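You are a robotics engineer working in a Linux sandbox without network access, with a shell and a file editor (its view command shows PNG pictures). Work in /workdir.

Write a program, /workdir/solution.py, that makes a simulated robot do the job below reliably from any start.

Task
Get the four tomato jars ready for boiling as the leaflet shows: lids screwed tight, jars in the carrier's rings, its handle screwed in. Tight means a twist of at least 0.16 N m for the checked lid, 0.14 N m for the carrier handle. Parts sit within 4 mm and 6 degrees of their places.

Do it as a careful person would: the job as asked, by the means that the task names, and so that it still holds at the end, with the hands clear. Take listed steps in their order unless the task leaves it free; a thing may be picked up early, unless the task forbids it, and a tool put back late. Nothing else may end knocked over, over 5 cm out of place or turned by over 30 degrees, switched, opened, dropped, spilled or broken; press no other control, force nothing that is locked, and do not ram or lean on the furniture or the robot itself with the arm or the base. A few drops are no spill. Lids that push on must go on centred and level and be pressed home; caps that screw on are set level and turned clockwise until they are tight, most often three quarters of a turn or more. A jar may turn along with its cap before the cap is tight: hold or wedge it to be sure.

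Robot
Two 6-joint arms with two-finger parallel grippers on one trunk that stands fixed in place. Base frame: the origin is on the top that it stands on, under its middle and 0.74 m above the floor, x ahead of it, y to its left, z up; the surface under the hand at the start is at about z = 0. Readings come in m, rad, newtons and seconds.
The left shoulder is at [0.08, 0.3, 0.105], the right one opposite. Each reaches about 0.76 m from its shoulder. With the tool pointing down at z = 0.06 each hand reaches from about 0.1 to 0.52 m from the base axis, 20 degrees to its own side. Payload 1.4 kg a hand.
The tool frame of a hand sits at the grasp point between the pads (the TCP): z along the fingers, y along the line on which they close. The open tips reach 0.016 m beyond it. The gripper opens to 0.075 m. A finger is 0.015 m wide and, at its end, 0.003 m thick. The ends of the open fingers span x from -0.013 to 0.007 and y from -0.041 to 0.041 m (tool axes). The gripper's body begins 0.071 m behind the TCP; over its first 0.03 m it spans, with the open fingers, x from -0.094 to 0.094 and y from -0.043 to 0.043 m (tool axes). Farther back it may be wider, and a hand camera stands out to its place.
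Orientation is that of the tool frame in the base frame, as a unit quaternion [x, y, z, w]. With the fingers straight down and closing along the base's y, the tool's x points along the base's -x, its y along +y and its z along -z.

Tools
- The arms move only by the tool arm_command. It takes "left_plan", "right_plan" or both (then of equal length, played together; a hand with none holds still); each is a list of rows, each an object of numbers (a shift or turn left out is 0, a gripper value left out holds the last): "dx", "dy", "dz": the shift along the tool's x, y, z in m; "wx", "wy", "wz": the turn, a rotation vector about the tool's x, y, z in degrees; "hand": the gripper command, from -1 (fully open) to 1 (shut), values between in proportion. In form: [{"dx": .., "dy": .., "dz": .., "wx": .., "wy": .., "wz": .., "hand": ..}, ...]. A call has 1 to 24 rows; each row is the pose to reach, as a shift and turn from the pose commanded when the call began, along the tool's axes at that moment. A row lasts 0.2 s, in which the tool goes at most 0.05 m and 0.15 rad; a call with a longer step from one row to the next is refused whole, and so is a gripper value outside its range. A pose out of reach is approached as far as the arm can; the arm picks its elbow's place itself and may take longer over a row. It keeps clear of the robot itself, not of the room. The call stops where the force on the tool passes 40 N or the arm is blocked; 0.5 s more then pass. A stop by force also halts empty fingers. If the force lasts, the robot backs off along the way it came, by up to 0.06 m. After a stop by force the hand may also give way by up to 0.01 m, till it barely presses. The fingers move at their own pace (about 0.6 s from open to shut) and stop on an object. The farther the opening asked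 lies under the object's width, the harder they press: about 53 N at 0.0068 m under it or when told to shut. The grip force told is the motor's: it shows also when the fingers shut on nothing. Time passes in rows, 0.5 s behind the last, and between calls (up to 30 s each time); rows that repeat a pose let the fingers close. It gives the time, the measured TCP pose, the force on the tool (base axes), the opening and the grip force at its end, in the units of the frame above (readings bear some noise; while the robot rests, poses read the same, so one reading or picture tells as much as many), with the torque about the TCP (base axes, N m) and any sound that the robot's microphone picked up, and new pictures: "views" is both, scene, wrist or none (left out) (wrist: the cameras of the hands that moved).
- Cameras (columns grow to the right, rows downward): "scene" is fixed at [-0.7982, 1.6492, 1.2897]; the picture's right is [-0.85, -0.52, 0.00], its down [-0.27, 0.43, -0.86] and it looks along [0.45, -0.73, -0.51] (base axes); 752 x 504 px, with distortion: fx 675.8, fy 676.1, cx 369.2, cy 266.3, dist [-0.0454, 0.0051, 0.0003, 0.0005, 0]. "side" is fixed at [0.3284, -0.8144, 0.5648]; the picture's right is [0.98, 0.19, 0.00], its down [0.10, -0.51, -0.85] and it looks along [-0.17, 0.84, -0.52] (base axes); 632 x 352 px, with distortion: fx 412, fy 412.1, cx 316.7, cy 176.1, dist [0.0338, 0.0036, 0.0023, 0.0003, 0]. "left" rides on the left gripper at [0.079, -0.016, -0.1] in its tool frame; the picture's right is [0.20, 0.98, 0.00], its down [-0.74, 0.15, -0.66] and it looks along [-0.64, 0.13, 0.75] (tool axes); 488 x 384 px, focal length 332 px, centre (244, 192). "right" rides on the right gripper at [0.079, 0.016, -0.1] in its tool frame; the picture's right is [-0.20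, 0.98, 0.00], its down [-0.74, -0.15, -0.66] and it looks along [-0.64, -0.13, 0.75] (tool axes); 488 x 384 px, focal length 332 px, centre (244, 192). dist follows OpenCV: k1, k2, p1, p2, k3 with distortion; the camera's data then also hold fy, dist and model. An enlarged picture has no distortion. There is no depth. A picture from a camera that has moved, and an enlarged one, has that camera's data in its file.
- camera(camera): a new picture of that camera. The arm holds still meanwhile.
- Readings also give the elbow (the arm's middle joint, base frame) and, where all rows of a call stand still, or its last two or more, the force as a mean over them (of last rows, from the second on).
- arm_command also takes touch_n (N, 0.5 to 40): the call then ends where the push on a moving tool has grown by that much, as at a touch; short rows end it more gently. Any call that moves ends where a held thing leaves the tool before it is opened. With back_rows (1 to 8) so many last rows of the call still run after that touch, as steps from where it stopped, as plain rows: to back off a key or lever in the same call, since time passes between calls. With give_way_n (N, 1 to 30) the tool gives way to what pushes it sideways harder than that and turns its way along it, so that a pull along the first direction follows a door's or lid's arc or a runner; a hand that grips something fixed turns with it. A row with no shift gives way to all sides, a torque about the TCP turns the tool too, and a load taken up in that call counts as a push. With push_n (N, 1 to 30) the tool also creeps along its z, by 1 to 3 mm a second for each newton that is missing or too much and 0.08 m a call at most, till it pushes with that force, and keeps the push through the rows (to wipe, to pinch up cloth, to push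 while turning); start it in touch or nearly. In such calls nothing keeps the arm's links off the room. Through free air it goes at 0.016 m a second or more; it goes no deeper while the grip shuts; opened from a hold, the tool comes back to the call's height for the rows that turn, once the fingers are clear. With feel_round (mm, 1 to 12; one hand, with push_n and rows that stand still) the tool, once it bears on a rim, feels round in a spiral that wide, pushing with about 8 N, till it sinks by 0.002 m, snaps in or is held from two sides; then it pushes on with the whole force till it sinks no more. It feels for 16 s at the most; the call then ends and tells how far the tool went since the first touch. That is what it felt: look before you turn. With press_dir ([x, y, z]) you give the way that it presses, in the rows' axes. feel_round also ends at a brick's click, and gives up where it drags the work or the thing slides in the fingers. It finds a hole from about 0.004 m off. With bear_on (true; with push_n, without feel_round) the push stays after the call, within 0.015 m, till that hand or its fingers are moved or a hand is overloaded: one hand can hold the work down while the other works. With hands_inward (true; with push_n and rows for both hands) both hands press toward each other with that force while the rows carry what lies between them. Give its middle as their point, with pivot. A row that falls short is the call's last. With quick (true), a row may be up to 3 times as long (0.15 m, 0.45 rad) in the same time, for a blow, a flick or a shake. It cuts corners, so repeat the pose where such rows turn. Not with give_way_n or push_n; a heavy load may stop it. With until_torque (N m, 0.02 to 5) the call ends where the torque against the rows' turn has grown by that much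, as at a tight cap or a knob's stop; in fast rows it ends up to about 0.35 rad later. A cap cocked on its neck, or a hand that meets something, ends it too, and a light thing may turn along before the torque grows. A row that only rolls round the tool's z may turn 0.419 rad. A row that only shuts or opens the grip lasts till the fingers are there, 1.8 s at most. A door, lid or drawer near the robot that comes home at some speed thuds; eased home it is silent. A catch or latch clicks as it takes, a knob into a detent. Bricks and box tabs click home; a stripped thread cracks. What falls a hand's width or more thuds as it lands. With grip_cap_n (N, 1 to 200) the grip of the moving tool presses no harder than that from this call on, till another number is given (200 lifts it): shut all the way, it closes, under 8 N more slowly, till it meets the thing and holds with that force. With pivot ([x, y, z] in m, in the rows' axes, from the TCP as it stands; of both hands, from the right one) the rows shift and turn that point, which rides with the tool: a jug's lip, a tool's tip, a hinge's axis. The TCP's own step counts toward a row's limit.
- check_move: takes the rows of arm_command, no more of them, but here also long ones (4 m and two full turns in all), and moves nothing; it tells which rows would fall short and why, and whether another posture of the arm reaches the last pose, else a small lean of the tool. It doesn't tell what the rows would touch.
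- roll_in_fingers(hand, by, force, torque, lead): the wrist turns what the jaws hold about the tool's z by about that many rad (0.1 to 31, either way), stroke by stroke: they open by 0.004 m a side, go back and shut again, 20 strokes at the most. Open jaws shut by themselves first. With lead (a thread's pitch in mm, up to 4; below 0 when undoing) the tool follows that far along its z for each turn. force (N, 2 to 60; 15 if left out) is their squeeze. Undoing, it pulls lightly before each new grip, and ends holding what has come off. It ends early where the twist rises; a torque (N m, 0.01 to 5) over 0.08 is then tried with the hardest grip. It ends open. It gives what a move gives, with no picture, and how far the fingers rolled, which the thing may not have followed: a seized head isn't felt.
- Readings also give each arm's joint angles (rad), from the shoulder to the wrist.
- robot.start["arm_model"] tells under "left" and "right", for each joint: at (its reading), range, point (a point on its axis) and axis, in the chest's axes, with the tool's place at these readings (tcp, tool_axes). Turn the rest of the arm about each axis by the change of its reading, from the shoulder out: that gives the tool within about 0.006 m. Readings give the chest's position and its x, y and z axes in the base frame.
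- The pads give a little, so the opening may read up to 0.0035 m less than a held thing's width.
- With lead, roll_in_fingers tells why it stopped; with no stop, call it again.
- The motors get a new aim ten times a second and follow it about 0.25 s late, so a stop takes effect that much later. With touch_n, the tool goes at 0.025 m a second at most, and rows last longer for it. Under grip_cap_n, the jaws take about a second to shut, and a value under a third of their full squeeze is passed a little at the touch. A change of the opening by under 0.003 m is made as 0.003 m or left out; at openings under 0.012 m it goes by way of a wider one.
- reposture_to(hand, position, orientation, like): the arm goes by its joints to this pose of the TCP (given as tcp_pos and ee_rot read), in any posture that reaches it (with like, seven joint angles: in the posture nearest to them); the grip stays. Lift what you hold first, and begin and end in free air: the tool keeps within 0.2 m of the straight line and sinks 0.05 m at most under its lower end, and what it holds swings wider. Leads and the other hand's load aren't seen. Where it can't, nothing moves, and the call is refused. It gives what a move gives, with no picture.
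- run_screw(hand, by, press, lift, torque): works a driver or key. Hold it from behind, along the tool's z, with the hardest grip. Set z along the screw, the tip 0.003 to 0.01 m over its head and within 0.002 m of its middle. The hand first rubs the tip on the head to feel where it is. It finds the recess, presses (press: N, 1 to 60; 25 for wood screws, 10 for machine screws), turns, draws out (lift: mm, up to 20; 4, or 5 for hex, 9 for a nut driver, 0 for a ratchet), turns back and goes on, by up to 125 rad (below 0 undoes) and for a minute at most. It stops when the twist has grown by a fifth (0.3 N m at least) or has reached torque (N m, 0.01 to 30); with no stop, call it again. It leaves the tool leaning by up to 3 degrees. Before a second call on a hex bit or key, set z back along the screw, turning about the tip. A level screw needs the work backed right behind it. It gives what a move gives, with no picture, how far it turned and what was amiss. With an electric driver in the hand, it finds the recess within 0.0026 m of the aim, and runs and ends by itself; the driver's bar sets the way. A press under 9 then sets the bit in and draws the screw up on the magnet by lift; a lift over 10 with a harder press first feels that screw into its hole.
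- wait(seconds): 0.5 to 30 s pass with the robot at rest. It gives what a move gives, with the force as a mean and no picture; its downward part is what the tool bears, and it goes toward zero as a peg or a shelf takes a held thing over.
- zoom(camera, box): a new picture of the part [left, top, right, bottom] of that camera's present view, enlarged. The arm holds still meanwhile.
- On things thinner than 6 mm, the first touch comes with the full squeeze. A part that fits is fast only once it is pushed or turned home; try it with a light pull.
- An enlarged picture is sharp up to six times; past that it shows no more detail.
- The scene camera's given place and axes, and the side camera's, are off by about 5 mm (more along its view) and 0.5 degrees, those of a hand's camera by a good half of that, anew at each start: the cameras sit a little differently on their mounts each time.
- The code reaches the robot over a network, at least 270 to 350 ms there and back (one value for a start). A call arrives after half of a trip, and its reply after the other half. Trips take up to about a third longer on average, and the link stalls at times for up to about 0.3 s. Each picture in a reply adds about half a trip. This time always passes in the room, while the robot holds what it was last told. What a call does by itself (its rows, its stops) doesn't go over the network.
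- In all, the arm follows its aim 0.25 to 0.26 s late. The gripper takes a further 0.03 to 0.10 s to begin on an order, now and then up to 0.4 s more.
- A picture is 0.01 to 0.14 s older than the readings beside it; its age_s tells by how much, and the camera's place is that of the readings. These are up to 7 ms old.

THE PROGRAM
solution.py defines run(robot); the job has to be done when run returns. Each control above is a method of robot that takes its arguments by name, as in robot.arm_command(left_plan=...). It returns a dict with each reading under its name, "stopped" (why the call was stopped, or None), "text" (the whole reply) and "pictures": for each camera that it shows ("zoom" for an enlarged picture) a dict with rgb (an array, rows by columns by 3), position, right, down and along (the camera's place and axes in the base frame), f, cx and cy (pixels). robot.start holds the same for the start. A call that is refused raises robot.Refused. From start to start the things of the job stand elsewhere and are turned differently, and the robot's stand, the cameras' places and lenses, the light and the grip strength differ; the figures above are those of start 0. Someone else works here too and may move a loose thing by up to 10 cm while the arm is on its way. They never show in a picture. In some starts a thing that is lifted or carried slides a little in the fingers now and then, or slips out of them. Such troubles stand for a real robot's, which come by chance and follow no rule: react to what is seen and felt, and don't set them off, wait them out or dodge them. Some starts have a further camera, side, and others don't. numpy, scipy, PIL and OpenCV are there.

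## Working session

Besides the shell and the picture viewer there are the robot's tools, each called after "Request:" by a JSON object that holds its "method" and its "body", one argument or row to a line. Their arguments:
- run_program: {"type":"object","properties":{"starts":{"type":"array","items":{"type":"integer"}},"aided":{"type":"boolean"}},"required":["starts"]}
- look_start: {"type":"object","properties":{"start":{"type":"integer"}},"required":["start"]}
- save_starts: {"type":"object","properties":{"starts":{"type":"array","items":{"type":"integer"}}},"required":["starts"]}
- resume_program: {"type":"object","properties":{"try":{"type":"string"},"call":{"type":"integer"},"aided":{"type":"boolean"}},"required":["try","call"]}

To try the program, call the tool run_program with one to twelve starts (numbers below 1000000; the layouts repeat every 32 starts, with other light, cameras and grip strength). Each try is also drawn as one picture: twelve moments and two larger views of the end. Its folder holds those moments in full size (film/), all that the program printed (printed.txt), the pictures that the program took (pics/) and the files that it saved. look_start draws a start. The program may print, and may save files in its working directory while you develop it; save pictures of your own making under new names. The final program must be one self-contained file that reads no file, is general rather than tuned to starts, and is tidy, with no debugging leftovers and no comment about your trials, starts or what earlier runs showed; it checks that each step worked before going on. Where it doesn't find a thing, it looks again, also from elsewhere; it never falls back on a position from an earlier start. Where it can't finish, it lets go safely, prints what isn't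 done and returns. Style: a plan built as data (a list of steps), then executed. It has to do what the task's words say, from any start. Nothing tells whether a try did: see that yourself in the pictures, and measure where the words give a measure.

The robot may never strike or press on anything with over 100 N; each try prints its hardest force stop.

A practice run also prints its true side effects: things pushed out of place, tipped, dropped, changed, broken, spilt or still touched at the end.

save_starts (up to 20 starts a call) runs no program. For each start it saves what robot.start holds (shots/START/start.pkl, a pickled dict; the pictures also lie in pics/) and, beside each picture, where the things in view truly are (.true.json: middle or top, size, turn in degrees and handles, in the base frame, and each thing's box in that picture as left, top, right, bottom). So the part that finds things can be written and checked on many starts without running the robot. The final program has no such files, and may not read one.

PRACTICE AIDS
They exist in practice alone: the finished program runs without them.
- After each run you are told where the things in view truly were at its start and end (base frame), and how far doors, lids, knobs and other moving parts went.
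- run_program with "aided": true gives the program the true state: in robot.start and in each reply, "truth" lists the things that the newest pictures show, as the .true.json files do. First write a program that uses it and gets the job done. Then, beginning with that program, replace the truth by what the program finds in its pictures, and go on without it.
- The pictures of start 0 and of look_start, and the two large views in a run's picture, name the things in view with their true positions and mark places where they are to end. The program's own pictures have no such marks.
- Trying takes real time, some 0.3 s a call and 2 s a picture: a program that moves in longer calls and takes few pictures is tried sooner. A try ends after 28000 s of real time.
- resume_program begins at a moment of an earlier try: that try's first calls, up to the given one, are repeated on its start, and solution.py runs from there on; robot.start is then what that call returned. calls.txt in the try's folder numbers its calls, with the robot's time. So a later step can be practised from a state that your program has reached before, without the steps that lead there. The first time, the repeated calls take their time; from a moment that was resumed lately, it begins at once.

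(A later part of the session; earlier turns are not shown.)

Request:
{"method": "run_program", "body": {
  "starts": [15],
  "aided": true
}}

```text
start 15: the program ran to its end; ended at 140 s after 330 calls; force stops 0; side effects: none; picture: runs/018_start15/film.png
truly, at the start (base frame, m): jar carrier middle [0.285, 0.069, 0.016], turned 99.0 degrees; tomato jar middle [0.221, 0.398, 0.051], turned 19.0 degrees; tomato jar middle [0.275, 0.229, 0.051], turned 128.0 degrees; tomato jar middle [0.219, 0.307, 0.051], turned -3.0 degrees; tomato jar middle [0.419, 0.262, 0.051], turned 124.0 degrees; checked lid middle [0.306, -0.192, 0.016], turned -81.0 degrees; checked lid middle [0.231, -0.184, 0.016], turned 176.0 degrees; checked lid middle [0.42, -0.101, 0.016], turned 12.0 degrees; checked lid middle [0.444, -0.243, 0.016], turned 9.0 degrees; carrier handle middle [0.368, -0.229, 0.019], turned -146.0 degrees; jar board middle [0.3, 0.327, 0.005], turned -83.0 degrees; lid board middle [0.346, -0.162, 0.011], turned -93.0 degrees; trivet base middle [0.575, 0.417, 0.011], turned -90.0 degrees; preserves leaflet middle [0.595, 0.077, 0.133], turned -90.0 degrees
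truly, at the end (base frame, m): jar carrier middle [0.285, 0.069, 0.016], turned 99.0 degrees; tomato jar middle [0.221, 0.398, 0.051], turned 19.0 degrees; tomato jar middle [0.275, 0.229, 0.051], turned 128.0 degrees; tomato jar middle [0.219, 0.307, 0.051], turned -3.0 degrees; tomato jar middle [0.419, 0.262, 0.051], turned 124.0 degrees; checked lid middle [0.306, -0.192, 0.016], turned -81.0 degrees; checked lid middle [0.231, -0.184, 0.016], turned 176.0 degrees; checked lid middle [0.42, -0.101, 0.016], turned 12.0 degrees; checked lid middle [0.444, -0.243, 0.016], turned 9.0 degrees; carrier handle middle [0.368, -0.229, 0.019], turned -146.0 degrees; jar board middle [0.3, 0.327, 0.005], turned -83.0 degrees; lid board middle [0.346, -0.162, 0.011], turned -93.0 degrees; trivet base middle [0.575, 0.417, 0.011], turned -90.0 degrees; preserves leaflet middle [0.595, 0.077, 0.133], turned -90.0 degrees
every row is in reach
left hand would fall short: row 22, 23, 24 (row 22: the arm would meet the other arm; short by 0.005 m and 0.017 rad; another posture of the arm reaches the last pose)
every row is in reach
t 0 cpu 19
```

```bash
cd /workdir && ls && wc -l src/* dev/*.py && cat src/a_geom.py src/b_space.py
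```

```text
dev
mont.py
pics
runs
shots
solution.py
src
start0
tools_dump.py
tools_dump2.py
v
      0 src/__pycache__
    188 src/a_geom.py
    147 src/b_space.py
    214 src/c_arm.py
    139 src/d_calib.py
    165 src/e_see.py
    209 src/f_find.py
    191 src/g_cell.py
    197 src/h_plan.py
    215 src/i_skill.py
    200 src/j_main.py
     44 dev/arm0.py
     23 dev/cam0.py
     45 dev/collect.py
     57 dev/collect2.py
     21 dev/data.py
     57 dev/devrun.py
     24 dev/dv.py
     24 dev/e1.py
     34 dev/e2.py
     23 dev/e3.py
     22 dev/e4.py
     28 dev/ev.py
     16 dev/ev2.py
     77 dev/exp.py
     50 dev/kin.py
     19 dev/kin0.py
      9 dev/lg.py
     45 dev/p1.py
     13 dev/p2.py
     16 dev/p3.py
     17 dev/p4.py
     26 dev/rec.py
     22 dev/t1.py
     12 dev/t10.py
     19 dev/t11.py
     30 dev/t12.py
      8 dev/t13.py
     19 dev/t14.py
     16 dev/t15.py
     33 dev/t16.py
      8 dev/t17.py
      7 dev/t18.py
     43 dev/t19.py
     19 dev/t2.py
     26 dev/t20.py
     27 dev/t21.py
      7 dev/t22.py
      8 dev/t23.py
     19 dev/t24.py
     27 dev/t25.py
      6 dev/t26.py
     11 dev/t27.py
     33 dev/t28.py
     23 dev/t29.py
     45 dev/t3.py
     16 dev/t30.py
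     16 dev/t31.py
     11 dev/t32.py
     11 dev/t33.py
     12 dev/t34.py
      8 dev/t35.py
      8 dev/t36.py
     13 dev/t37.py
     10 dev/t38.py
     28 dev/t4.py
     29 dev/t5.py
     20 dev/t6.py
     33 dev/t7.py
     18 dev/t8.py
     31 dev/t9.py
      5 dev/vv.py
     28 dev/x1.py
     33 dev/x2.py
   3353 totalwc: src/__pycache__: Is a directory
```

```bash
cd /workdir && cat src/c_arm.py src/d_calib.py
```

```text
from b_space import *  # DEV
# ---------------------------------------------------------------------------
# An arm with its camera. Poses are true ones; the arm's errors are taken out here.
# ---------------------------------------------------------------------------

# Joint offsets (6), joint give for each N m (6), camera mount (6), shift and turn of the work space (6).
ERROR_MEAN = np.r_[np.zeros(6), rad([0, 0.06, 0.13, 0.45, 1.0, 0.8]), np.zeros(12)]
ERROR_SPREAD = np.r_[rad([0.5, 0.5, 0.5, 4, 2, 2.5]), rad([1e-3, 0.04, 0.07, 0.2, 0.3, 0.3]),
                     0.003, 0.003, 0.003, rad([0.3, 0.3, 0.3]), 0.02, 0.007, 0.004, rad([0.4, 1.0, 0.4])]
HOME = np.array([0, 0.433, 1.27, 1.44, 1.566, 0])


class Trouble(Exception):
    """A step did not work out."""


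def camera_pose(picture):
    axes = np.column_stack([picture["right"], picture["down"], picture["along"]])
    return pose(picture["position"], Rotation.from_matrix(axes).as_matrix())


class View:
    """A picture from a hand's camera."""

    def __init__(self, arm, picture):
        self.arm, self.load, self.width = arm, arm.load, arm.width
        self.rgb, self.f = picture["rgb"], picture["f"]
        self.free = None
        self.centre = np.array([picture["cx"], picture["cy"]]) - 0.5
        self.q = inverse(arm.hand, camera_pose(picture) @ inv(arm.given_mount))[0]
        self.refresh()

    def refresh(self):
        self.tool = self.arm.true_pose(self.q, self.load)
        self.T = self.tool @ self.arm.mount

    def project(self, points, T=None):
        T = self.T if T is None else T
        p = (points - T[:3, 3]) @ T[:3, :3]
        return p[..., :2] / np.maximum(p[..., 2:], 1e-3) * self.f + self.centre

    def rays(self, pixels):
        p = (np.asarray(pixels, float) - self.centre) / self.f
        return unit(np.concatenate([p, np.ones(p.shape[:-1] + (1,))], -1) @ self.T[:3, :3].T)

    def on_level(self, pixels, height):
        rays = self.rays(pixels)
        return self.T[:3, 3] + rays * (height - self.T[2, 3]) / np.minimum(rays[..., 2:], -1e-3)

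    def open_area(self):
        """The pixels that the hand itself leaves free."""
        hidden = np.zeros(self.rgb.shape[:2], np.uint8)
        n = len(FINGER)
        for part in np.split(hand_spheres(self.arm.hand, self.width)[:2 * n + 12], [n, 2 * n]):
            hull = np.vstack([part[:, :3] + (part[:, 3:] + 0.001) * d for d in np.r_[np.eye(3), -np.eye(3)]])
            hull = hull[apply(inv(self.arm.mount), hull)[:, 2] > 0.01]
            pixels = self.project(hull, self.arm.mount).astype(np.int32)
            cv2.fillConvexPoly(hidden, cv2.convexHull(pixels), 1)
        return hidden == 0

    def hide(self, spheres):
        """Mark what is left free by the hand and by these spheres (rows of x, y, z, radius)."""
        self.free = self.open_area().astype(np.uint8) * 255
        for *centre, radius in spheres:
            way = np.array(centre) - self.T[:3, 3]
            if angle(way, self.T[:3, 2]) + np.arcsin(min(radius / norm(way), 1)) < 1.45:
                rim = apply(frame(centre, way), radius * CIRCLE[::4] / np.sqrt(1 - (radius / norm(way)) ** 2))
                cv2.fillConvexPoly(self.free, self.project(rim).astype(np.int32), 0)


class Arm:
    def __init__(self, robot, hand):
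        self.robot, self.hand = robot, hand
        self.errors = ERROR_MEAN.copy()
        self.held, self.white = None, np.ones(3)
        self.take_readings(robot.start)
        self.aim = self.read
        self.trim = np.zeros(6)
        self.lens = robot.start["pictures"][hand]
        self.given_mount = inv(self.read) @ camera_pose(self.lens)

    def take_readings(self, reply):
        def get(name):
            return np.array(reply[f"{self.hand}_{name}"])
        self.read = pose(get("tcp_pos"), Rotation.from_quat(get("ee_rot")).as_matrix())
        self.force, self.torque = get("force"), get("torque")
        self.width, self.grip_force = float(get("width")), float(get("grip_force"))

    def joint_error(self, q, load, errors):
        J, tcp = jacobian(self.hand, q)
        drift = np.concatenate([errors[18:21] + np.cross(errors[21:], tcp - [0.4, 0.3 * SIDE[self.hand], 0.13]),
                                np.broadcast_to(errors[21:], tcp.shape)], -1)
        Jt = np.swapaxes(J, -1, -2)
        dq = (Jt @ np.linalg.solve(J @ Jt + 1e-5 * np.eye(6), drift[..., None]))[..., 0]
        dq = dq * 0.15 / np.maximum(np.abs(dq).max(-1, keepdims=True), 0.15)
        return errors[:6] + errors[6:12] * gravity_torque(self.hand, q, load) + dq

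    def true_pose(self, q, load, errors=None):
        return forward(self.hand, q + self.joint_error(q, load, self.errors if errors is None else errors))

    @property
    def load(self):
        return self.held.thing.kind.weight if self.held else 0.0

    @property
    def mount(self):
        return self.given_mount @ twist(self.errors[12:18])

    @property
    def T(self):
        return self.true_pose(inverse(self.hand, self.read)[0], self.load)

    @property
    def q(self):
        return inverse(self.hand, self.T)[0]

    def read_joints(self, q, rounds=5):
        """What the joints read when they truly are at q."""
        read = q
        for _ in range(rounds):
            read = q - self.joint_error(read, self.load, self.errors)
        return read

    def reach(self, T):
        """True joint angles for tool poses, and how far they and their readings stay from a limit."""
        q, slack = inverse(self.hand, T)
        near = slack > 0
        if near.any():
            read = self.read_joints(q[near], 2)
            slack[near] = np.minimum(slack[near], np.minimum(read - Q_MIN, Q_MAX - read).min(-1))
        return q, slack

    def send(self, aims, grip=None, **options):
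        """Play rows to the given motor aims; returns why they were stopped, or None."""
        for first in range(0, len(aims), 24):
            part = aims[first:first + 24]
            steps = untwist(inv(self.aim) @ part) * np.r_[np.ones(3), np.full(3, np.degrees(1))]
            rows = [dict(zip(("dx", "dy", "dz", "wx", "wy", "wz"), map(float, step))) for step in steps]
            if grip is not None:
                rows[0]["hand"] = float(grip)
            try:
                self.reply = self.robot.arm_command(**{self.hand + "_plan": rows}, **options)
            except self.robot.Refused as refusal:
                raise Trouble(f"a move was refused: {refusal}")
            self.take_readings(self.reply)
            self.aim = part[-1]
            if self.reply["stopped"] or "push_n" in options:
                self.aim, self.trim = self.read, np.zeros(6)
            if self.held and self.width < self.held.grip.width - 0.006:
                name, self.held = self.held.thing.kind.name, None
                raise Trouble(f"the {name} slipped out of the fingers")
            if self.reply["stopped"]:
                return self.reply["stopped"]
        return None

    def play(self, poses, **options):
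        """Go through true poses, one a row."""
        aims = forward(self.hand, np.clip(self.read_joints(inverse(self.hand, poses)[0]) + self.trim, Q_MIN, Q_MAX))
        return self.send(np.concatenate([between(self.aim, aims[0], 0.048, 0.145), aims[1:]]), **options)

    def glide(self, T, step=0.02, **options):
        return self.play(between(self.T, T, step), **options)

    def follow(self, way, step=0.04, grip=None):
        """Go along the corners of a way in joint space, starting and ending gently."""
        q = np.vstack([np.linspace(a, b, 40) for a, b in zip(way, way[1:])])
        moves = untwist(inv(forward(self.hand, q[:-1])) @ forward(self.hand, q[1:]))
        rows = np.maximum.reduce([norm(moves[:, :3]) / step, norm(moves[:, 3:]) / 0.135,
                                  np.abs(np.diff(q, axis=0)).max(1) / 0.2])
        along = np.r_[0, np.cumsum(rows)]
        marks = np.r_[np.linspace(0.5, along[-1] - 0.4, int(np.ceil(along[-1])) + 1) if along[-1] > 1 else [], along[-1]]
        poses = forward(self.hand, np.column_stack([np.interp(marks, along, column) for column in q.T]))
        self.trim = np.zeros(6)
        stopped = self.play(poses, grip=grip)
        if stopped:
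            raise Trouble(f"the {self.hand} arm was stopped on its way: {stopped}")
        self.aim = self.aim @ twist(0.4 * untwist(inv(self.aim) @ self.read))

    def settle(self, T, within=0.0008, tries=3):
        """Make up for sag and friction until the readings say that the tool is at T."""
        for _ in range(tries):
            off = untwist(inv(self.T) @ T)
            if norm(off[:3]) < within and norm(off[3:]) < 12 * within:
                return
            now = inverse(self.hand, self.read)[0]
            self.trim = np.clip(inverse(self.hand, self.aim)[0] - now, -0.1, 0.1)
            if self.play(T[None]):
                raise Trouble(f"the {self.hand} arm met something")

    def feel_toward(self, T, touch=8):
        """Go slowly to T; tells whether something was met. A stop counts when it comes twice at one place."""
        for k in range(5):
            before = self.T
            if not self.glide(T, 0.005, touch_n=touch):
                return False
            if k and norm((self.T - before)[:3, 3]) < 0.004:
                break
        return True

    def set_grip(self, width, **options):
        self.send(self.aim[None], grip=1 - 2 * width / OPENING, **options)

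    def look(self, at=None, radius=0.0):
        """A picture; enlarged round a point if one is given."""
        if at is not None:
            p = apply(inv(self.T @ self.mount), at)
            full = self.lens
            size = np.array(full["rgb"].shape[1::-1])
            half = size / 2 * max(2 * radius * full["f"] / p[2] / size[1], 1 / 5)
            if p[2] > 0 and half[0] < 0.45 * size[0]:
                mid = np.clip(p[:2] / p[2] * full["f"] + [full["cx"], full["cy"]], half, size - half)
                corners = [int(v) for v in np.r_[mid - half, mid + half]]
                return View(self, self.robot.zoom(camera=self.hand, box=corners)["pictures"]["zoom"])
        return View(self, self.robot.camera(camera=self.hand)["pictures"][self.hand])
from c_arm import *  # DEV
# ---------------------------------------------------------------------------
# The carrier's drain holes: they place the carrier and calibrate the arms
# ---------------------------------------------------------------------------


def sample(image, pixels, border=0):
    """The picture's values at a 2-d array of pixel positions."""
    pixels = np.clip(pixels, -9, 9999).astype(np.float32)
    return cv2.remap(image, pixels[..., 0], pixels[..., 1], cv2.INTER_LINEAR, borderValue=(border,) * 4)


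def chart(centre, half, cell, height):
    """The points of a level square, as rows (y) of columns (x)."""
    x, y = np.meshgrid(np.arange(-half, half, cell) + centre[0], np.arange(-half, half, cell) + centre[1])
    return np.stack([x, y, np.full_like(x, height)], -1)


def peaks(score, size, least):
    """Rows and columns of the local maxima, the strongest first."""
    top = (score >= cv2.dilate(score, np.ones((size, size), np.uint8))) & (score > least)
    rows, columns = np.nonzero(top)
    order = np.argsort(-score[rows, columns])
    return rows[order], columns[order]


def dark_spots(view, centre, half):
    """Pixels of hole-sized dark spots on a grey ground."""
    cell = 0.0006
    points = chart(centre, half, cell, PLATE_H)
    pixels = view.project(points)
    flat = sample(view.rgb.astype(np.float32), pixels)
    seen = cv2.erode(sample(view.open_area().astype(np.float32), pixels), np.ones((11, 11))) > 0.99
    light = np.log(flat.mean(-1) + 10)
    soft = cv2.GaussianBlur(light, (0, 0), 1.3)
    around = [np.roll(soft, (round(8.5 * np.sin(a)), round(8.5 * np.cos(a))), (0, 1)) for a in np.arange(12) * np.pi / 6]
    contrast = np.min(around, 0) - cv2.GaussianBlur(light, (0, 0), 2.2)
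    ground = cv2.GaussianBlur(flat, (0, 0), 6)
    grey = (ground[..., 0] - ground[..., 2]) < 0.33 * ground[..., 0]
    spots = []
    for row, column in list(zip(*peaks(contrast * (seen & grey), 11, 0.1)))[:80]:
        near = np.s_[row - 8:row + 9, column - 8:column + 9]
        if soft[near].shape == (17, 17):
            depth = np.clip((soft[row, column] + contrast[row, column] - soft[near]) / contrast[row, column] - 0.25, 0, 0.5)
            depth *= norm(np.moveaxis(np.mgrid[-8:9, -8:9], 0, -1)) < 8.3
            if depth.sum() > 15:
                spots.append((points[near] * depth[..., None]).sum((0, 1)) / depth.sum())
    return view.project(np.reshape(spots, (-1, 3)))


class Sighting:
    """The camera's pose in the carrier's frame, as the holes in one picture give it."""

    def __init__(self, view, camera, weight, holes):
        self.view, self.camera, self.weight, self.holes = view, camera, weight, holes

    def carrier(self, like=None):
        """The carrier's pose; of its two alike turns the one nearer to a given pose."""
        if like is not None and (self.view.T @ inv(self.camera))[:3, 0] @ like[:3, 0] < 0:
            self.camera = turn(2, np.pi) @ self.camera
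        return self.view.T @ inv(self.camera)


def laid_flat(T, height=0.0):
    return pose([T[0, 3], T[1, 3], height], rot(2, np.arctan2(T[1, 0], T[0, 0])))


def sight_carrier(view, near, half=0.14, least=13):
    spots = dark_spots(view, near, half)
    if len(spots) < least:
        return None
    flat = view.on_level(spots, PLATE_H)
    flat_tree, pixel_tree = cKDTree(flat), cKDTree(spots)
    guesses = []
    for yaw in rad(np.arange(0, 180, 4)):
        model = HOLES @ rot(2, yaw).T
        middles = (flat[:, None] - model[::7]).reshape(-1, 3)
        votes = np.exp(-(flat_tree.query(middles[:, None] + model, distance_upper_bound=0.012)[0] / 0.005) ** 2).sum(1)
        guesses += [(votes[k], pose(middles[k], rot(2, yaw))) for k in np.argsort(-votes)[:3]]
    scale = view.f / norm(view.T[:3, 3] - flat.mean(0))
    best = None
    for _, guess in sorted(guesses, key=lambda g: -g[0])[:10]:
        camera, shift = inv(guess) @ view.T, np.zeros(6)
        for tolerance in (0.007, 0.004, 0.002, 0.001):
            gap, match = pixel_tree.query(view.project(HOLES, camera @ twist(shift)))
            used = gap < max(tolerance * scale, 1.0)
            if used.sum() < 0.6 * least:
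                break

            def misfit(x):
                pixels = view.project(HOLES[used], camera @ twist(x)) - spots[match[used]]
                return np.r_[pixels.ravel() / np.hypot(0.25, 0.00012 * scale), x / 0.1]
            fit = least_squares(misfit, shift, method="lm")
            shift = fit.x
        else:
            rings = len(set(np.nonzero(used)[0] // 7))
            score = used.sum() - 0.1 * fit.cost
            if used.sum() >= least and rings >= 3 and (best is None or score > best[0]):
                best = score, camera @ twist(shift), fit.jac, used
    if best is None:
        return None
    _, camera, jacobian, used = best
    doubt = inv(jacobian.T @ jacobian) + np.diag(np.r_[np.full(3, 0.0004), np.full(3, rad(0.1))] ** 2)
    sighting = Sighting(view, camera, np.linalg.cholesky(inv(doubt)).T, used)
    return sighting if angle(sighting.carrier()[:3, 2], Z) < rad(12) else None


def calibrate(arms, sightings, carrier):
    """Fit the arms' errors and the carrier's pose to the sightings; those that don't agree are left out."""
    n = len(ERROR_MEAN)
    for sighting in sightings:
        sighting.carrier(carrier)
    sightings = sorted(sightings, key=lambda s: arms.index(s.view.arm))

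    def misfit(x):
        C = carrier @ twist(np.r_[x[0], x[1], 0, 0, 0, x[2]])
        parts, priors = [], [x[3:]]
        for arm, z in zip(arms, x[3:].reshape(-1, n)):
            errors = ERROR_MEAN + ERROR_SPREAD * z
            group = [s for s in sightings if s.view.arm is arm]
            tools = arm.true_pose(np.array([HOME] + [s.view.q for s in group]), 0.0, errors)
            priors.append((tools[0] - forward(arm.hand, HOME))[:3, 3] / 0.002)
            if group:
                off = untwist(inv(C @ np.array([s.camera for s in group])) @ tools[1:] @ arm.given_mount @ twist(errors[12:18]))
                off = np.einsum("nij,nj->ni", np.array([s.weight for s in group]), off)
                parts.append((off / (1 + (norm(off)[:, None] / 6) ** 2) ** 0.25).ravel())
        return np.concatenate(parts + priors)
    x = np.r_[np.zeros(3), *[(arm.errors - ERROR_MEAN) / ERROR_SPREAD for arm in arms]]
    while sightings:
        x = least_squares(misfit, x, method="lm", ftol=1e-4).x
        worst = norm(misfit(x)[:6 * len(sightings)].reshape(-1, 6))
        if worst.max() < 6:
            break
        del sightings[worst.argmax()]
    for arm, z in zip(arms, x[3:].reshape(-1, n)):
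        arm.errors = ERROR_MEAN + ERROR_SPREAD * z
    for sighting in sightings:
        sighting.view.refresh()
    return carrier @ twist(np.r_[x[0], x[1], 0, 0, 0, x[2]]), sightings
```

```bash
cd /workdir && cat src/a_geom.py src/b_space.py
```

```text
import contextlib
import copy
import itertools

import cv2
import numpy as np
from scipy import ndimage
from scipy.optimize import least_squares
from scipy.spatial import cKDTree
from scipy.spatial.transform import Rotation

# ---------------------------------------------------------------------------
# The parts (m)
# ---------------------------------------------------------------------------

JAR_R, JAR_H = 0.028, 0.082
LID_R, LID_H = 0.027, 0.012
HANDLE_L, KNOB_R, KNOB_L, SOCKET_R, SOCKET_L, ROD_R = 0.138, 0.0155, 0.028, 0.012, 0.018, 0.005
PLATE_R, PLATE_H, RING_R, RING_TOP = 0.092, 0.009, 0.033, 0.031
BOARD_H, BOARD_HALF, PEG_AT = 0.010, np.array([0.13, 0.10]), 0.086
TRIVET_H, TRIVET_HALF = 0.022, 0.083
RINGS = 0.0403 * np.array([[1, 1, 0], [-1, 1, 0], [-1, -1, 0], [1, -1, 0]])
HOLES = np.array([ring + [r * np.cos(a), r * np.sin(a), PLATE_H] for ring in RINGS
                  for r, a in [(0, 0)] + [(0.017, k * np.pi / 3) for k in range(6)]])

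# ---------------------------------------------------------------------------
# Poses: 4 x 4 matrices, singly or in stacks
# ---------------------------------------------------------------------------

X, Y, Z = np.eye(3)
inv = np.linalg.inv
rad = np.radians
CIRCLE = np.array([[np.cos(a), np.sin(a), 0] for a in np.arange(48) * np.pi / 24])


def norm(v):
    return np.linalg.norm(v, axis=-1)


def unit(v):
    return v / np.maximum(norm(v), 1e-12)[..., None]


def angle(a, b):
    return np.arccos(np.clip((unit(a) * unit(b)).sum(-1), -1, 1))


def rot(axis, a):
    """Rotation matrices about the coordinate axis 0, 1 or 2."""
    a = np.asarray(a, float)
    i, j = (axis + 1) % 3, (axis + 2) % 3
    R = np.zeros(a.shape + (3, 3))
    R[..., axis, axis] = 1
    R[..., i, i] = R[..., j, j] = np.cos(a)
    R[..., j, i] = np.sin(a)
    R[..., i, j] = -R[..., j, i]
    return R


def pose(p=(0, 0, 0), R=np.eye(3)):
    p, R = np.asarray(p, float), np.asarray(R, float)
    T = np.zeros(np.broadcast_shapes(p.shape[:-1], R.shape[:-2]) + (4, 4))
    T[..., :3, :3], T[..., :3, 3], T[..., 3, 3] = R, p, 1
    return T


def turn(axis, a):
    return pose(R=rot(axis, a))


def twist(x):
    """The pose with shift x[:3] and rotation vector x[3:]."""
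    return pose(x[..., :3], Rotation.from_rotvec(x[..., 3:]).as_matrix())


def untwist(T):
    return np.concatenate([T[..., :3, 3], Rotation.from_matrix(T[..., :3, :3]).as_rotvec()], -1)


def apply(T, points):
    return points @ np.swapaxes(T[..., :3, :3], -1, -2) + (T[..., None, :3, 3] if T.ndim > 2 else T[:3, 3])


def frame(p, axis):
    """A pose at p with its z along the axis and its y level."""
    z = unit(np.asarray(axis, float))
    y = unit(np.cross(Z, z)) if abs(z[2]) < 0.999999 else Y
    return pose(p, np.column_stack([np.cross(y, z), y, z]))


def raised(T, by):
    return pose(by * Z) @ T


def backed(T, by):
    return T @ pose(-by * Z)


def between(A, B, step, step_turn=0.1):
    """Poses on the straight way from A (left out) to B."""
    d = untwist(inv(A) @ B)
    n = int(max(1, np.ceil(norm(d[:3]) / step - 1e-6), np.ceil(norm(d[3:]) / step_turn - 1e-6)))
    return A @ twist(np.arange(1, n + 1)[:, None] / n * d)


def grid(*axes):
    """All combinations of the given values, one array for each axis."""
    return [a.ravel() for a in np.meshgrid(*axes, indexing="ij")]


# ---------------------------------------------------------------------------
# Arm kinematics
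# ---------------------------------------------------------------------------

SIDE = {"left": 1.0, "right": -1.0}
OTHER = {"left": "right", "right": "left"}
Q_MIN = np.array([-2.583, -1.536, 0.035, -1.536, 0.035, -2.059])
Q_MAX = np.array([3.019, 2.059, 3.054, 1.536, 3.107, 2.059])
UPPER_ARM, FOREARM, WRIST = 0.264, np.array([-0.06, 0, 0.245]), 0.074
WRIST_TO_TCP = np.array([0.044, 0, 0.1662])
OPENING, TIP = 0.075, 0.016


def foot(hand):
    return np.array([0.06, SIDE[hand] * 0.3, 0.105])


def links(hand, q):
    """Places of shoulder, elbow, both wrist joints and TCP, and the six links' axes."""
    s, q = SIDE[hand], np.asarray(q, float)
    R = [rot(2, -s * q[..., 0])]
    for axis, a in [(1, q[..., 1]), (1, q[..., 2]), (1, q[..., 3]),
                    (0, s * (np.pi / 2 - q[..., 4])), (2, -s * q[..., 5])]:
        R.append(R[-1] @ rot(axis, a))
    P = [foot(hand) + R[0] @ (0.02 * X)]
    for k, arm in [(1, UPPER_ARM * Z), (2, FOREARM), (3, WRIST * Z), (5, WRIST_TO_TCP)]:
        P.append(P[-1] + R[k] @ arm)
    return P, R


def forward(hand, q):
    P, R = links(hand, q)
    return pose(P[-1], R[-1])


def inverse(hand, T):
    """Joint angles for tool poses, and how far each stays from a limit (below 0: out of reach)."""
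    s, R = SIDE[hand], T[..., :3, :3]
    w = T[..., :3, 3] - R @ WRIST_TO_TCP - foot(hand)
    swing, out = np.arctan2(w[..., 1], w[..., 0]), norm(w[..., :2])
    R = rot(2, -swing) @ R
    pitch = np.arctan2(R[..., 0, 2], R[..., 2, 2])
    yaw = -np.arcsin(np.clip(R[..., 1, 2], -1, 1))
    R = rot(0, -yaw) @ rot(1, -pitch) @ R
    roll = np.arctan2(R[..., 1, 0], R[..., 0, 0])
    r, h = out - 0.02 - WRIST * np.sin(pitch), w[..., 2] - WRIST * np.cos(pitch)
    a, b = UPPER_ARM, norm(FOREARM)
    bend = np.arccos(np.clip((r * r + h * h - a * a - b * b) / (2 * a * b), -1, 1))
    shoulder = np.arctan2(r, h) - np.arctan2(b * np.sin(bend), a + b * np.cos(bend))
    elbow = bend - np.arctan2(FOREARM[0], FOREARM[2])
    wrist = (pitch - shoulder - elbow + np.pi) % (2 * np.pi) - np.pi
    q = np.stack([-s * swing, shoulder, elbow, wrist, np.pi / 2 - s * yaw, -s * roll], -1)
    slack = np.minimum(q - Q_MIN, Q_MAX - q).min(-1)
    return q, np.minimum.reduce([slack, bend - 0.25, 4 * (out - 0.06), 1.3 - np.abs(yaw)])


def jacobian(hand, q):
    """How the tool shifts and turns with each joint, and the TCP."""
    P, R = links(hand, q)
    s = SIDE[hand]
    axes = np.stack([-s * R[0][..., 2], R[1][..., 1], R[2][..., 1], R[3][..., 1], -s * R[4][..., 0], -s * R[5][..., 2]], -2)
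    levers = P[4][..., None, :] - np.stack([P[0] - 0.02 * R[0][..., 0], P[0], P[1], P[2], P[3], P[3]], -2)
    return np.swapaxes(np.concatenate([np.cross(axes, levers), axes], -1), -1, -2), P[4]


def gravity_torque(hand, q, load=0.0):
    """Rough torques (N m) that the arm's weight and a load (kg) put on the joints."""
    P, R = links(hand, q)
    s = SIDE[hand]
    masses = [(1, 1.0, (P[0] + P[1]) / 2), (2, 0.9, (P[1] + P[2]) / 2), (3, 0.45, (P[2] + P[3]) / 2),
              (5, 0.7, P[3] + R[5] @ [0.005, 0, 0.07]), (5, load, P[4])]
    joints = [(1, P[0], R[1][..., 1]), (2, P[1], R[2][..., 1]), (3, P[2], R[3][..., 1]),
              (4, P[3], -s * R[4][..., 0]), (5, P[3], -s * R[5][..., 2])]
    torque = np.zeros(np.shape(q))
    for j, at, axis in joints:
        moment = sum(m * (c - at) for k, m, c in masses if k >= j)
        torque[..., j] = 9.81 * (moment[..., 0] * axis[..., 1] - moment[..., 1] * axis[..., 0])
    return torque
from a_geom import *  # DEV
# ---------------------------------------------------------------------------
# Free space: the robot as spheres, the things round it as distance functions
# ---------------------------------------------------------------------------

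FINGER = np.array([(x, z, r) for z, r, xs in [
    (0.014, 0.002, (0.005, -0.003, -0.011)),
    (0.002, 0.003, (0.004, -0.009, -0.022)),
    (-0.012, 0.0045, (0.003, -0.016, -0.035)),
    (-0.028, 0.0065, (0.001, -0.015, -0.032, -0.050)),
    (-0.045, 0.009, (-0.001, -0.022, -0.045, -0.066)),
    (-0.060, 0.012, (-0.003, -0.024, -0.045, -0.066, -0.085))] for x in xs])
PALM = np.array([(x, y, -0.081, 0.017) for x in (-0.08, -0.056, -0.032, -0.008) for y in (-0.032, 0, 0.032)]
                + [(-0.044, 0, z, 0.032) for z in (-0.11, -0.14, -0.17)]
                + [(-0.083, 0, -0.1, 0.019), (0.087, -0.017, -0.109, 0.019), (0.06, -0.013, -0.114, 0.008),
                   (0.035, -0.01, -0.117, 0.008), (0.01, -0.007, -0.12, 0.008)])
NOTHING = np.zeros((0, 4))


def hand_spheres(hand, width):
    """Rows of x, y, z and radius in the tool frame; the fingers come first."""
    x, z, r = FINGER.T
    fingers = [np.column_stack([x, s * (width / 2 + r), z, r]) for s in (1, -1)]
    return np.vstack(fingers + [PALM * [1, SIDE[hand], 1, 1]])


def arm_spheres(hand, q):
    """Centres and radii for wrist, forearm and upper arm."""
    P, R = links(hand, q)
    parts = [(P[3] + R[3] @ [-0.055, 0, 0], 0.044), (P[2] + R[3] @ [0, 0.015, 0], 0.042),
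             (P[2] + R[3] @ [0, -0.015, 0], 0.042), (P[1] + R[2] @ [-0.03, 0, 0.02], 0.05)]
    parts += [(P[1] + R[2] @ [-0.06, 0, z], 0.036) for z in (0.06, 0.11, 0.16, 0.2)]
    parts += [(P[0] + R[1] @ (z * Z), 0.04) for z in (0.06, 0.11, 0.16, 0.21)] + [(P[1], 0.05)]
    return np.stack([c for c, _ in parts], -2), np.array([r for _, r in parts])


def cylinder(T, radius, low, high):
    """Distance to a cylinder along the z of T, from low to high."""
    def distance(points):
        p = (points - T[:3, 3]) @ T[:3, :3]
        a = np.hypot(p[..., 0], p[..., 1]) - radius
        b = np.abs(p[..., 2] - (low + high) / 2) - (high - low) / 2
        return np.hypot(np.maximum(a, 0), np.maximum(b, 0)) + np.minimum(np.maximum(a, b), 0)
    return distance


def box(T, low, high):
    low, high = np.array(low), np.array(high)

    def distance(points):
        d = np.abs((points - T[:3, 3]) @ T[:3, :3] - (low + high) / 2) - (high - low) / 2
        return norm(np.maximum(d, 0)) + np.minimum(d.max(-1), 0)
    return distance


def balls(spheres):
    """Distance to spheres (rows of x, y, z, radius), up to 0.09 m."""
    sizes = np.ceil(spheres[:, 3] / 0.017)
    trees = [(cKDTree(spheres[sizes == size, :3]), np.r_[spheres[sizes == size, 3], 0]) for size in np.unique(sizes)]

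    def distance(points):
        nearest = [(tree.query(points, distance_upper_bound=0.13), radii) for tree, radii in trees]
        return np.minimum(np.minimum.reduce([gap - radii[k] for (gap, k), radii in nearest]), 0.09)
    return distance


def level(height):
    return lambda points: points[..., 2] - height


MAST = [cylinder(pose(), 0.052, 0, 0.09), cylinder(frame(0.06 * Z, [-0.28, 0, 1]), 0.04, 0, 1.0)]


class Space:
    """Where one arm may be, with a given opening and load, among given shapes."""

    def __init__(self, arm, shapes, width=OPENING, load=NOTHING):
        self.arm, self.hand, self.shapes = arm, arm.hand, shapes
        hand = hand_spheres(arm.hand, width)
        hand[2 * len(FINGER):, 3] += 0.004
        self.tool = np.vstack([hand, load])

    def clearance(self, q):
        """The least distance to the shapes and to the arm's own foot and upper arm."""
        q = np.atleast_2d(q)
        if len(q) > 1500:
            return np.concatenate([self.clearance(part) for part in np.array_split(q, len(q) // 1000 + 1)])
        P, R = links(self.hand, q)
        arm, arm_radii = arm_spheres(self.hand, q)
        centres = np.concatenate([apply(pose(P[4], R[5]), self.tool[:, :3]), arm], 1)
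        radii = np.r_[self.tool[:, 3], arm_radii + 0.004]
        least = np.minimum.reduce([(shape(centres) - radii).min(-1) for shape in self.shapes])
        n = len(self.tool) + 3
        p = (centres[:, :n] - P[0][:, None]) @ R[0]
        base = cylinder(pose([-0.02, 0, -0.105]), 0.037, 0, 0.07)(p)
        shoulder = cylinder(turn(0, np.pi / 2), 0.036, -0.042, 0.042)(p)
        upper = cylinder(pose(), 0.034, 0, UPPER_ARM)((centres[:, :n] - P[0][:, None]) @ R[1])
        return np.minimum(least, (np.minimum.reduce([base, shoulder, upper]) - radii[:n]).min(-1) - 0.003)

    def rate(self, T, slack=0.03):
        """Joint angles and clearance for a stack of tool poses; -1 where out of reach."""
        q, spare = self.arm.reach(T)
        clear = np.full(len(T), -1.0)
        if (spare > slack).any():
            clear[spare > slack] = self.clearance(q[spare > slack])
        return q, clear

    def route(self, start, goal, margin=0.02, upright=None):
        """Corners of a way in joint space that keeps the margin, less only close to its ends.

        With upright (a direction in the tool frame) ways that tip it least are preferred."""
        ends = np.array([start, goal])
        tight = np.minimum(self.clearance(ends) - 0.003, margin)
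        reach = np.array([0.4, 0.4, 0.35, 0.25, 0.2, 0.1])

        def free(a, b):
            n = int(np.abs(b - a) @ reach / 0.015) + 2
            q = a + (b - a) * np.linspace(0, 1, n)[:, None]
            need = np.minimum(margin, (tight + 0.1 * np.abs(q[:, None] - ends) @ reach).min(1))
            again, spare = self.arm.reach(forward(self.hand, q))
            usable = (np.abs(again - q).max(1) < 1e-3) & (spare > min(spare[0], spare[-1], 0.02) - 0.01)
            return usable.all() and (self.clearance(q[::4]) >= need[::4]).all() and (self.clearance(q) >= need).all()

        def cost(way):
            way = np.array(way)
            length = (np.abs(np.diff(way, axis=0)) @ reach).sum()
            if upright is None:
                return length
            return length + 0.3 * angle(forward(self.hand, way)[:, :3, :3] @ upright, Z).max()

        if free(start, goal):
            return [start, goal]
        rng = np.random.default_rng(0)

        def drawn_up(q, by):
            return np.clip(q + by * np.array([0, -1, 0.2, 0.3, 0, 0]), Q_MIN + 0.05, Q_MAX - 0.04)
        for spread in (0.15, 0.3, 0.5, 0.8):
            ways = []
            for k in range(60):
                shares = [rng.uniform(0.2, 0.8)] if k % 2 else [rng.uniform(0, 0.2), rng.uniform(0.8, 1)]
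                vias = [drawn_up(start + (goal - start) * u + rng.normal(0, spread * 0.6, 6), rng.uniform(0, 1.5 * spread))
                        for u in shares]
                ways.append([start] + vias + [goal])
            for way in sorted(ways, key=cost):
                if self.clearance(np.array(way[1:-1])).min() > tight.min() and all(map(free, way, way[1:])):
                    return way
        return None
```

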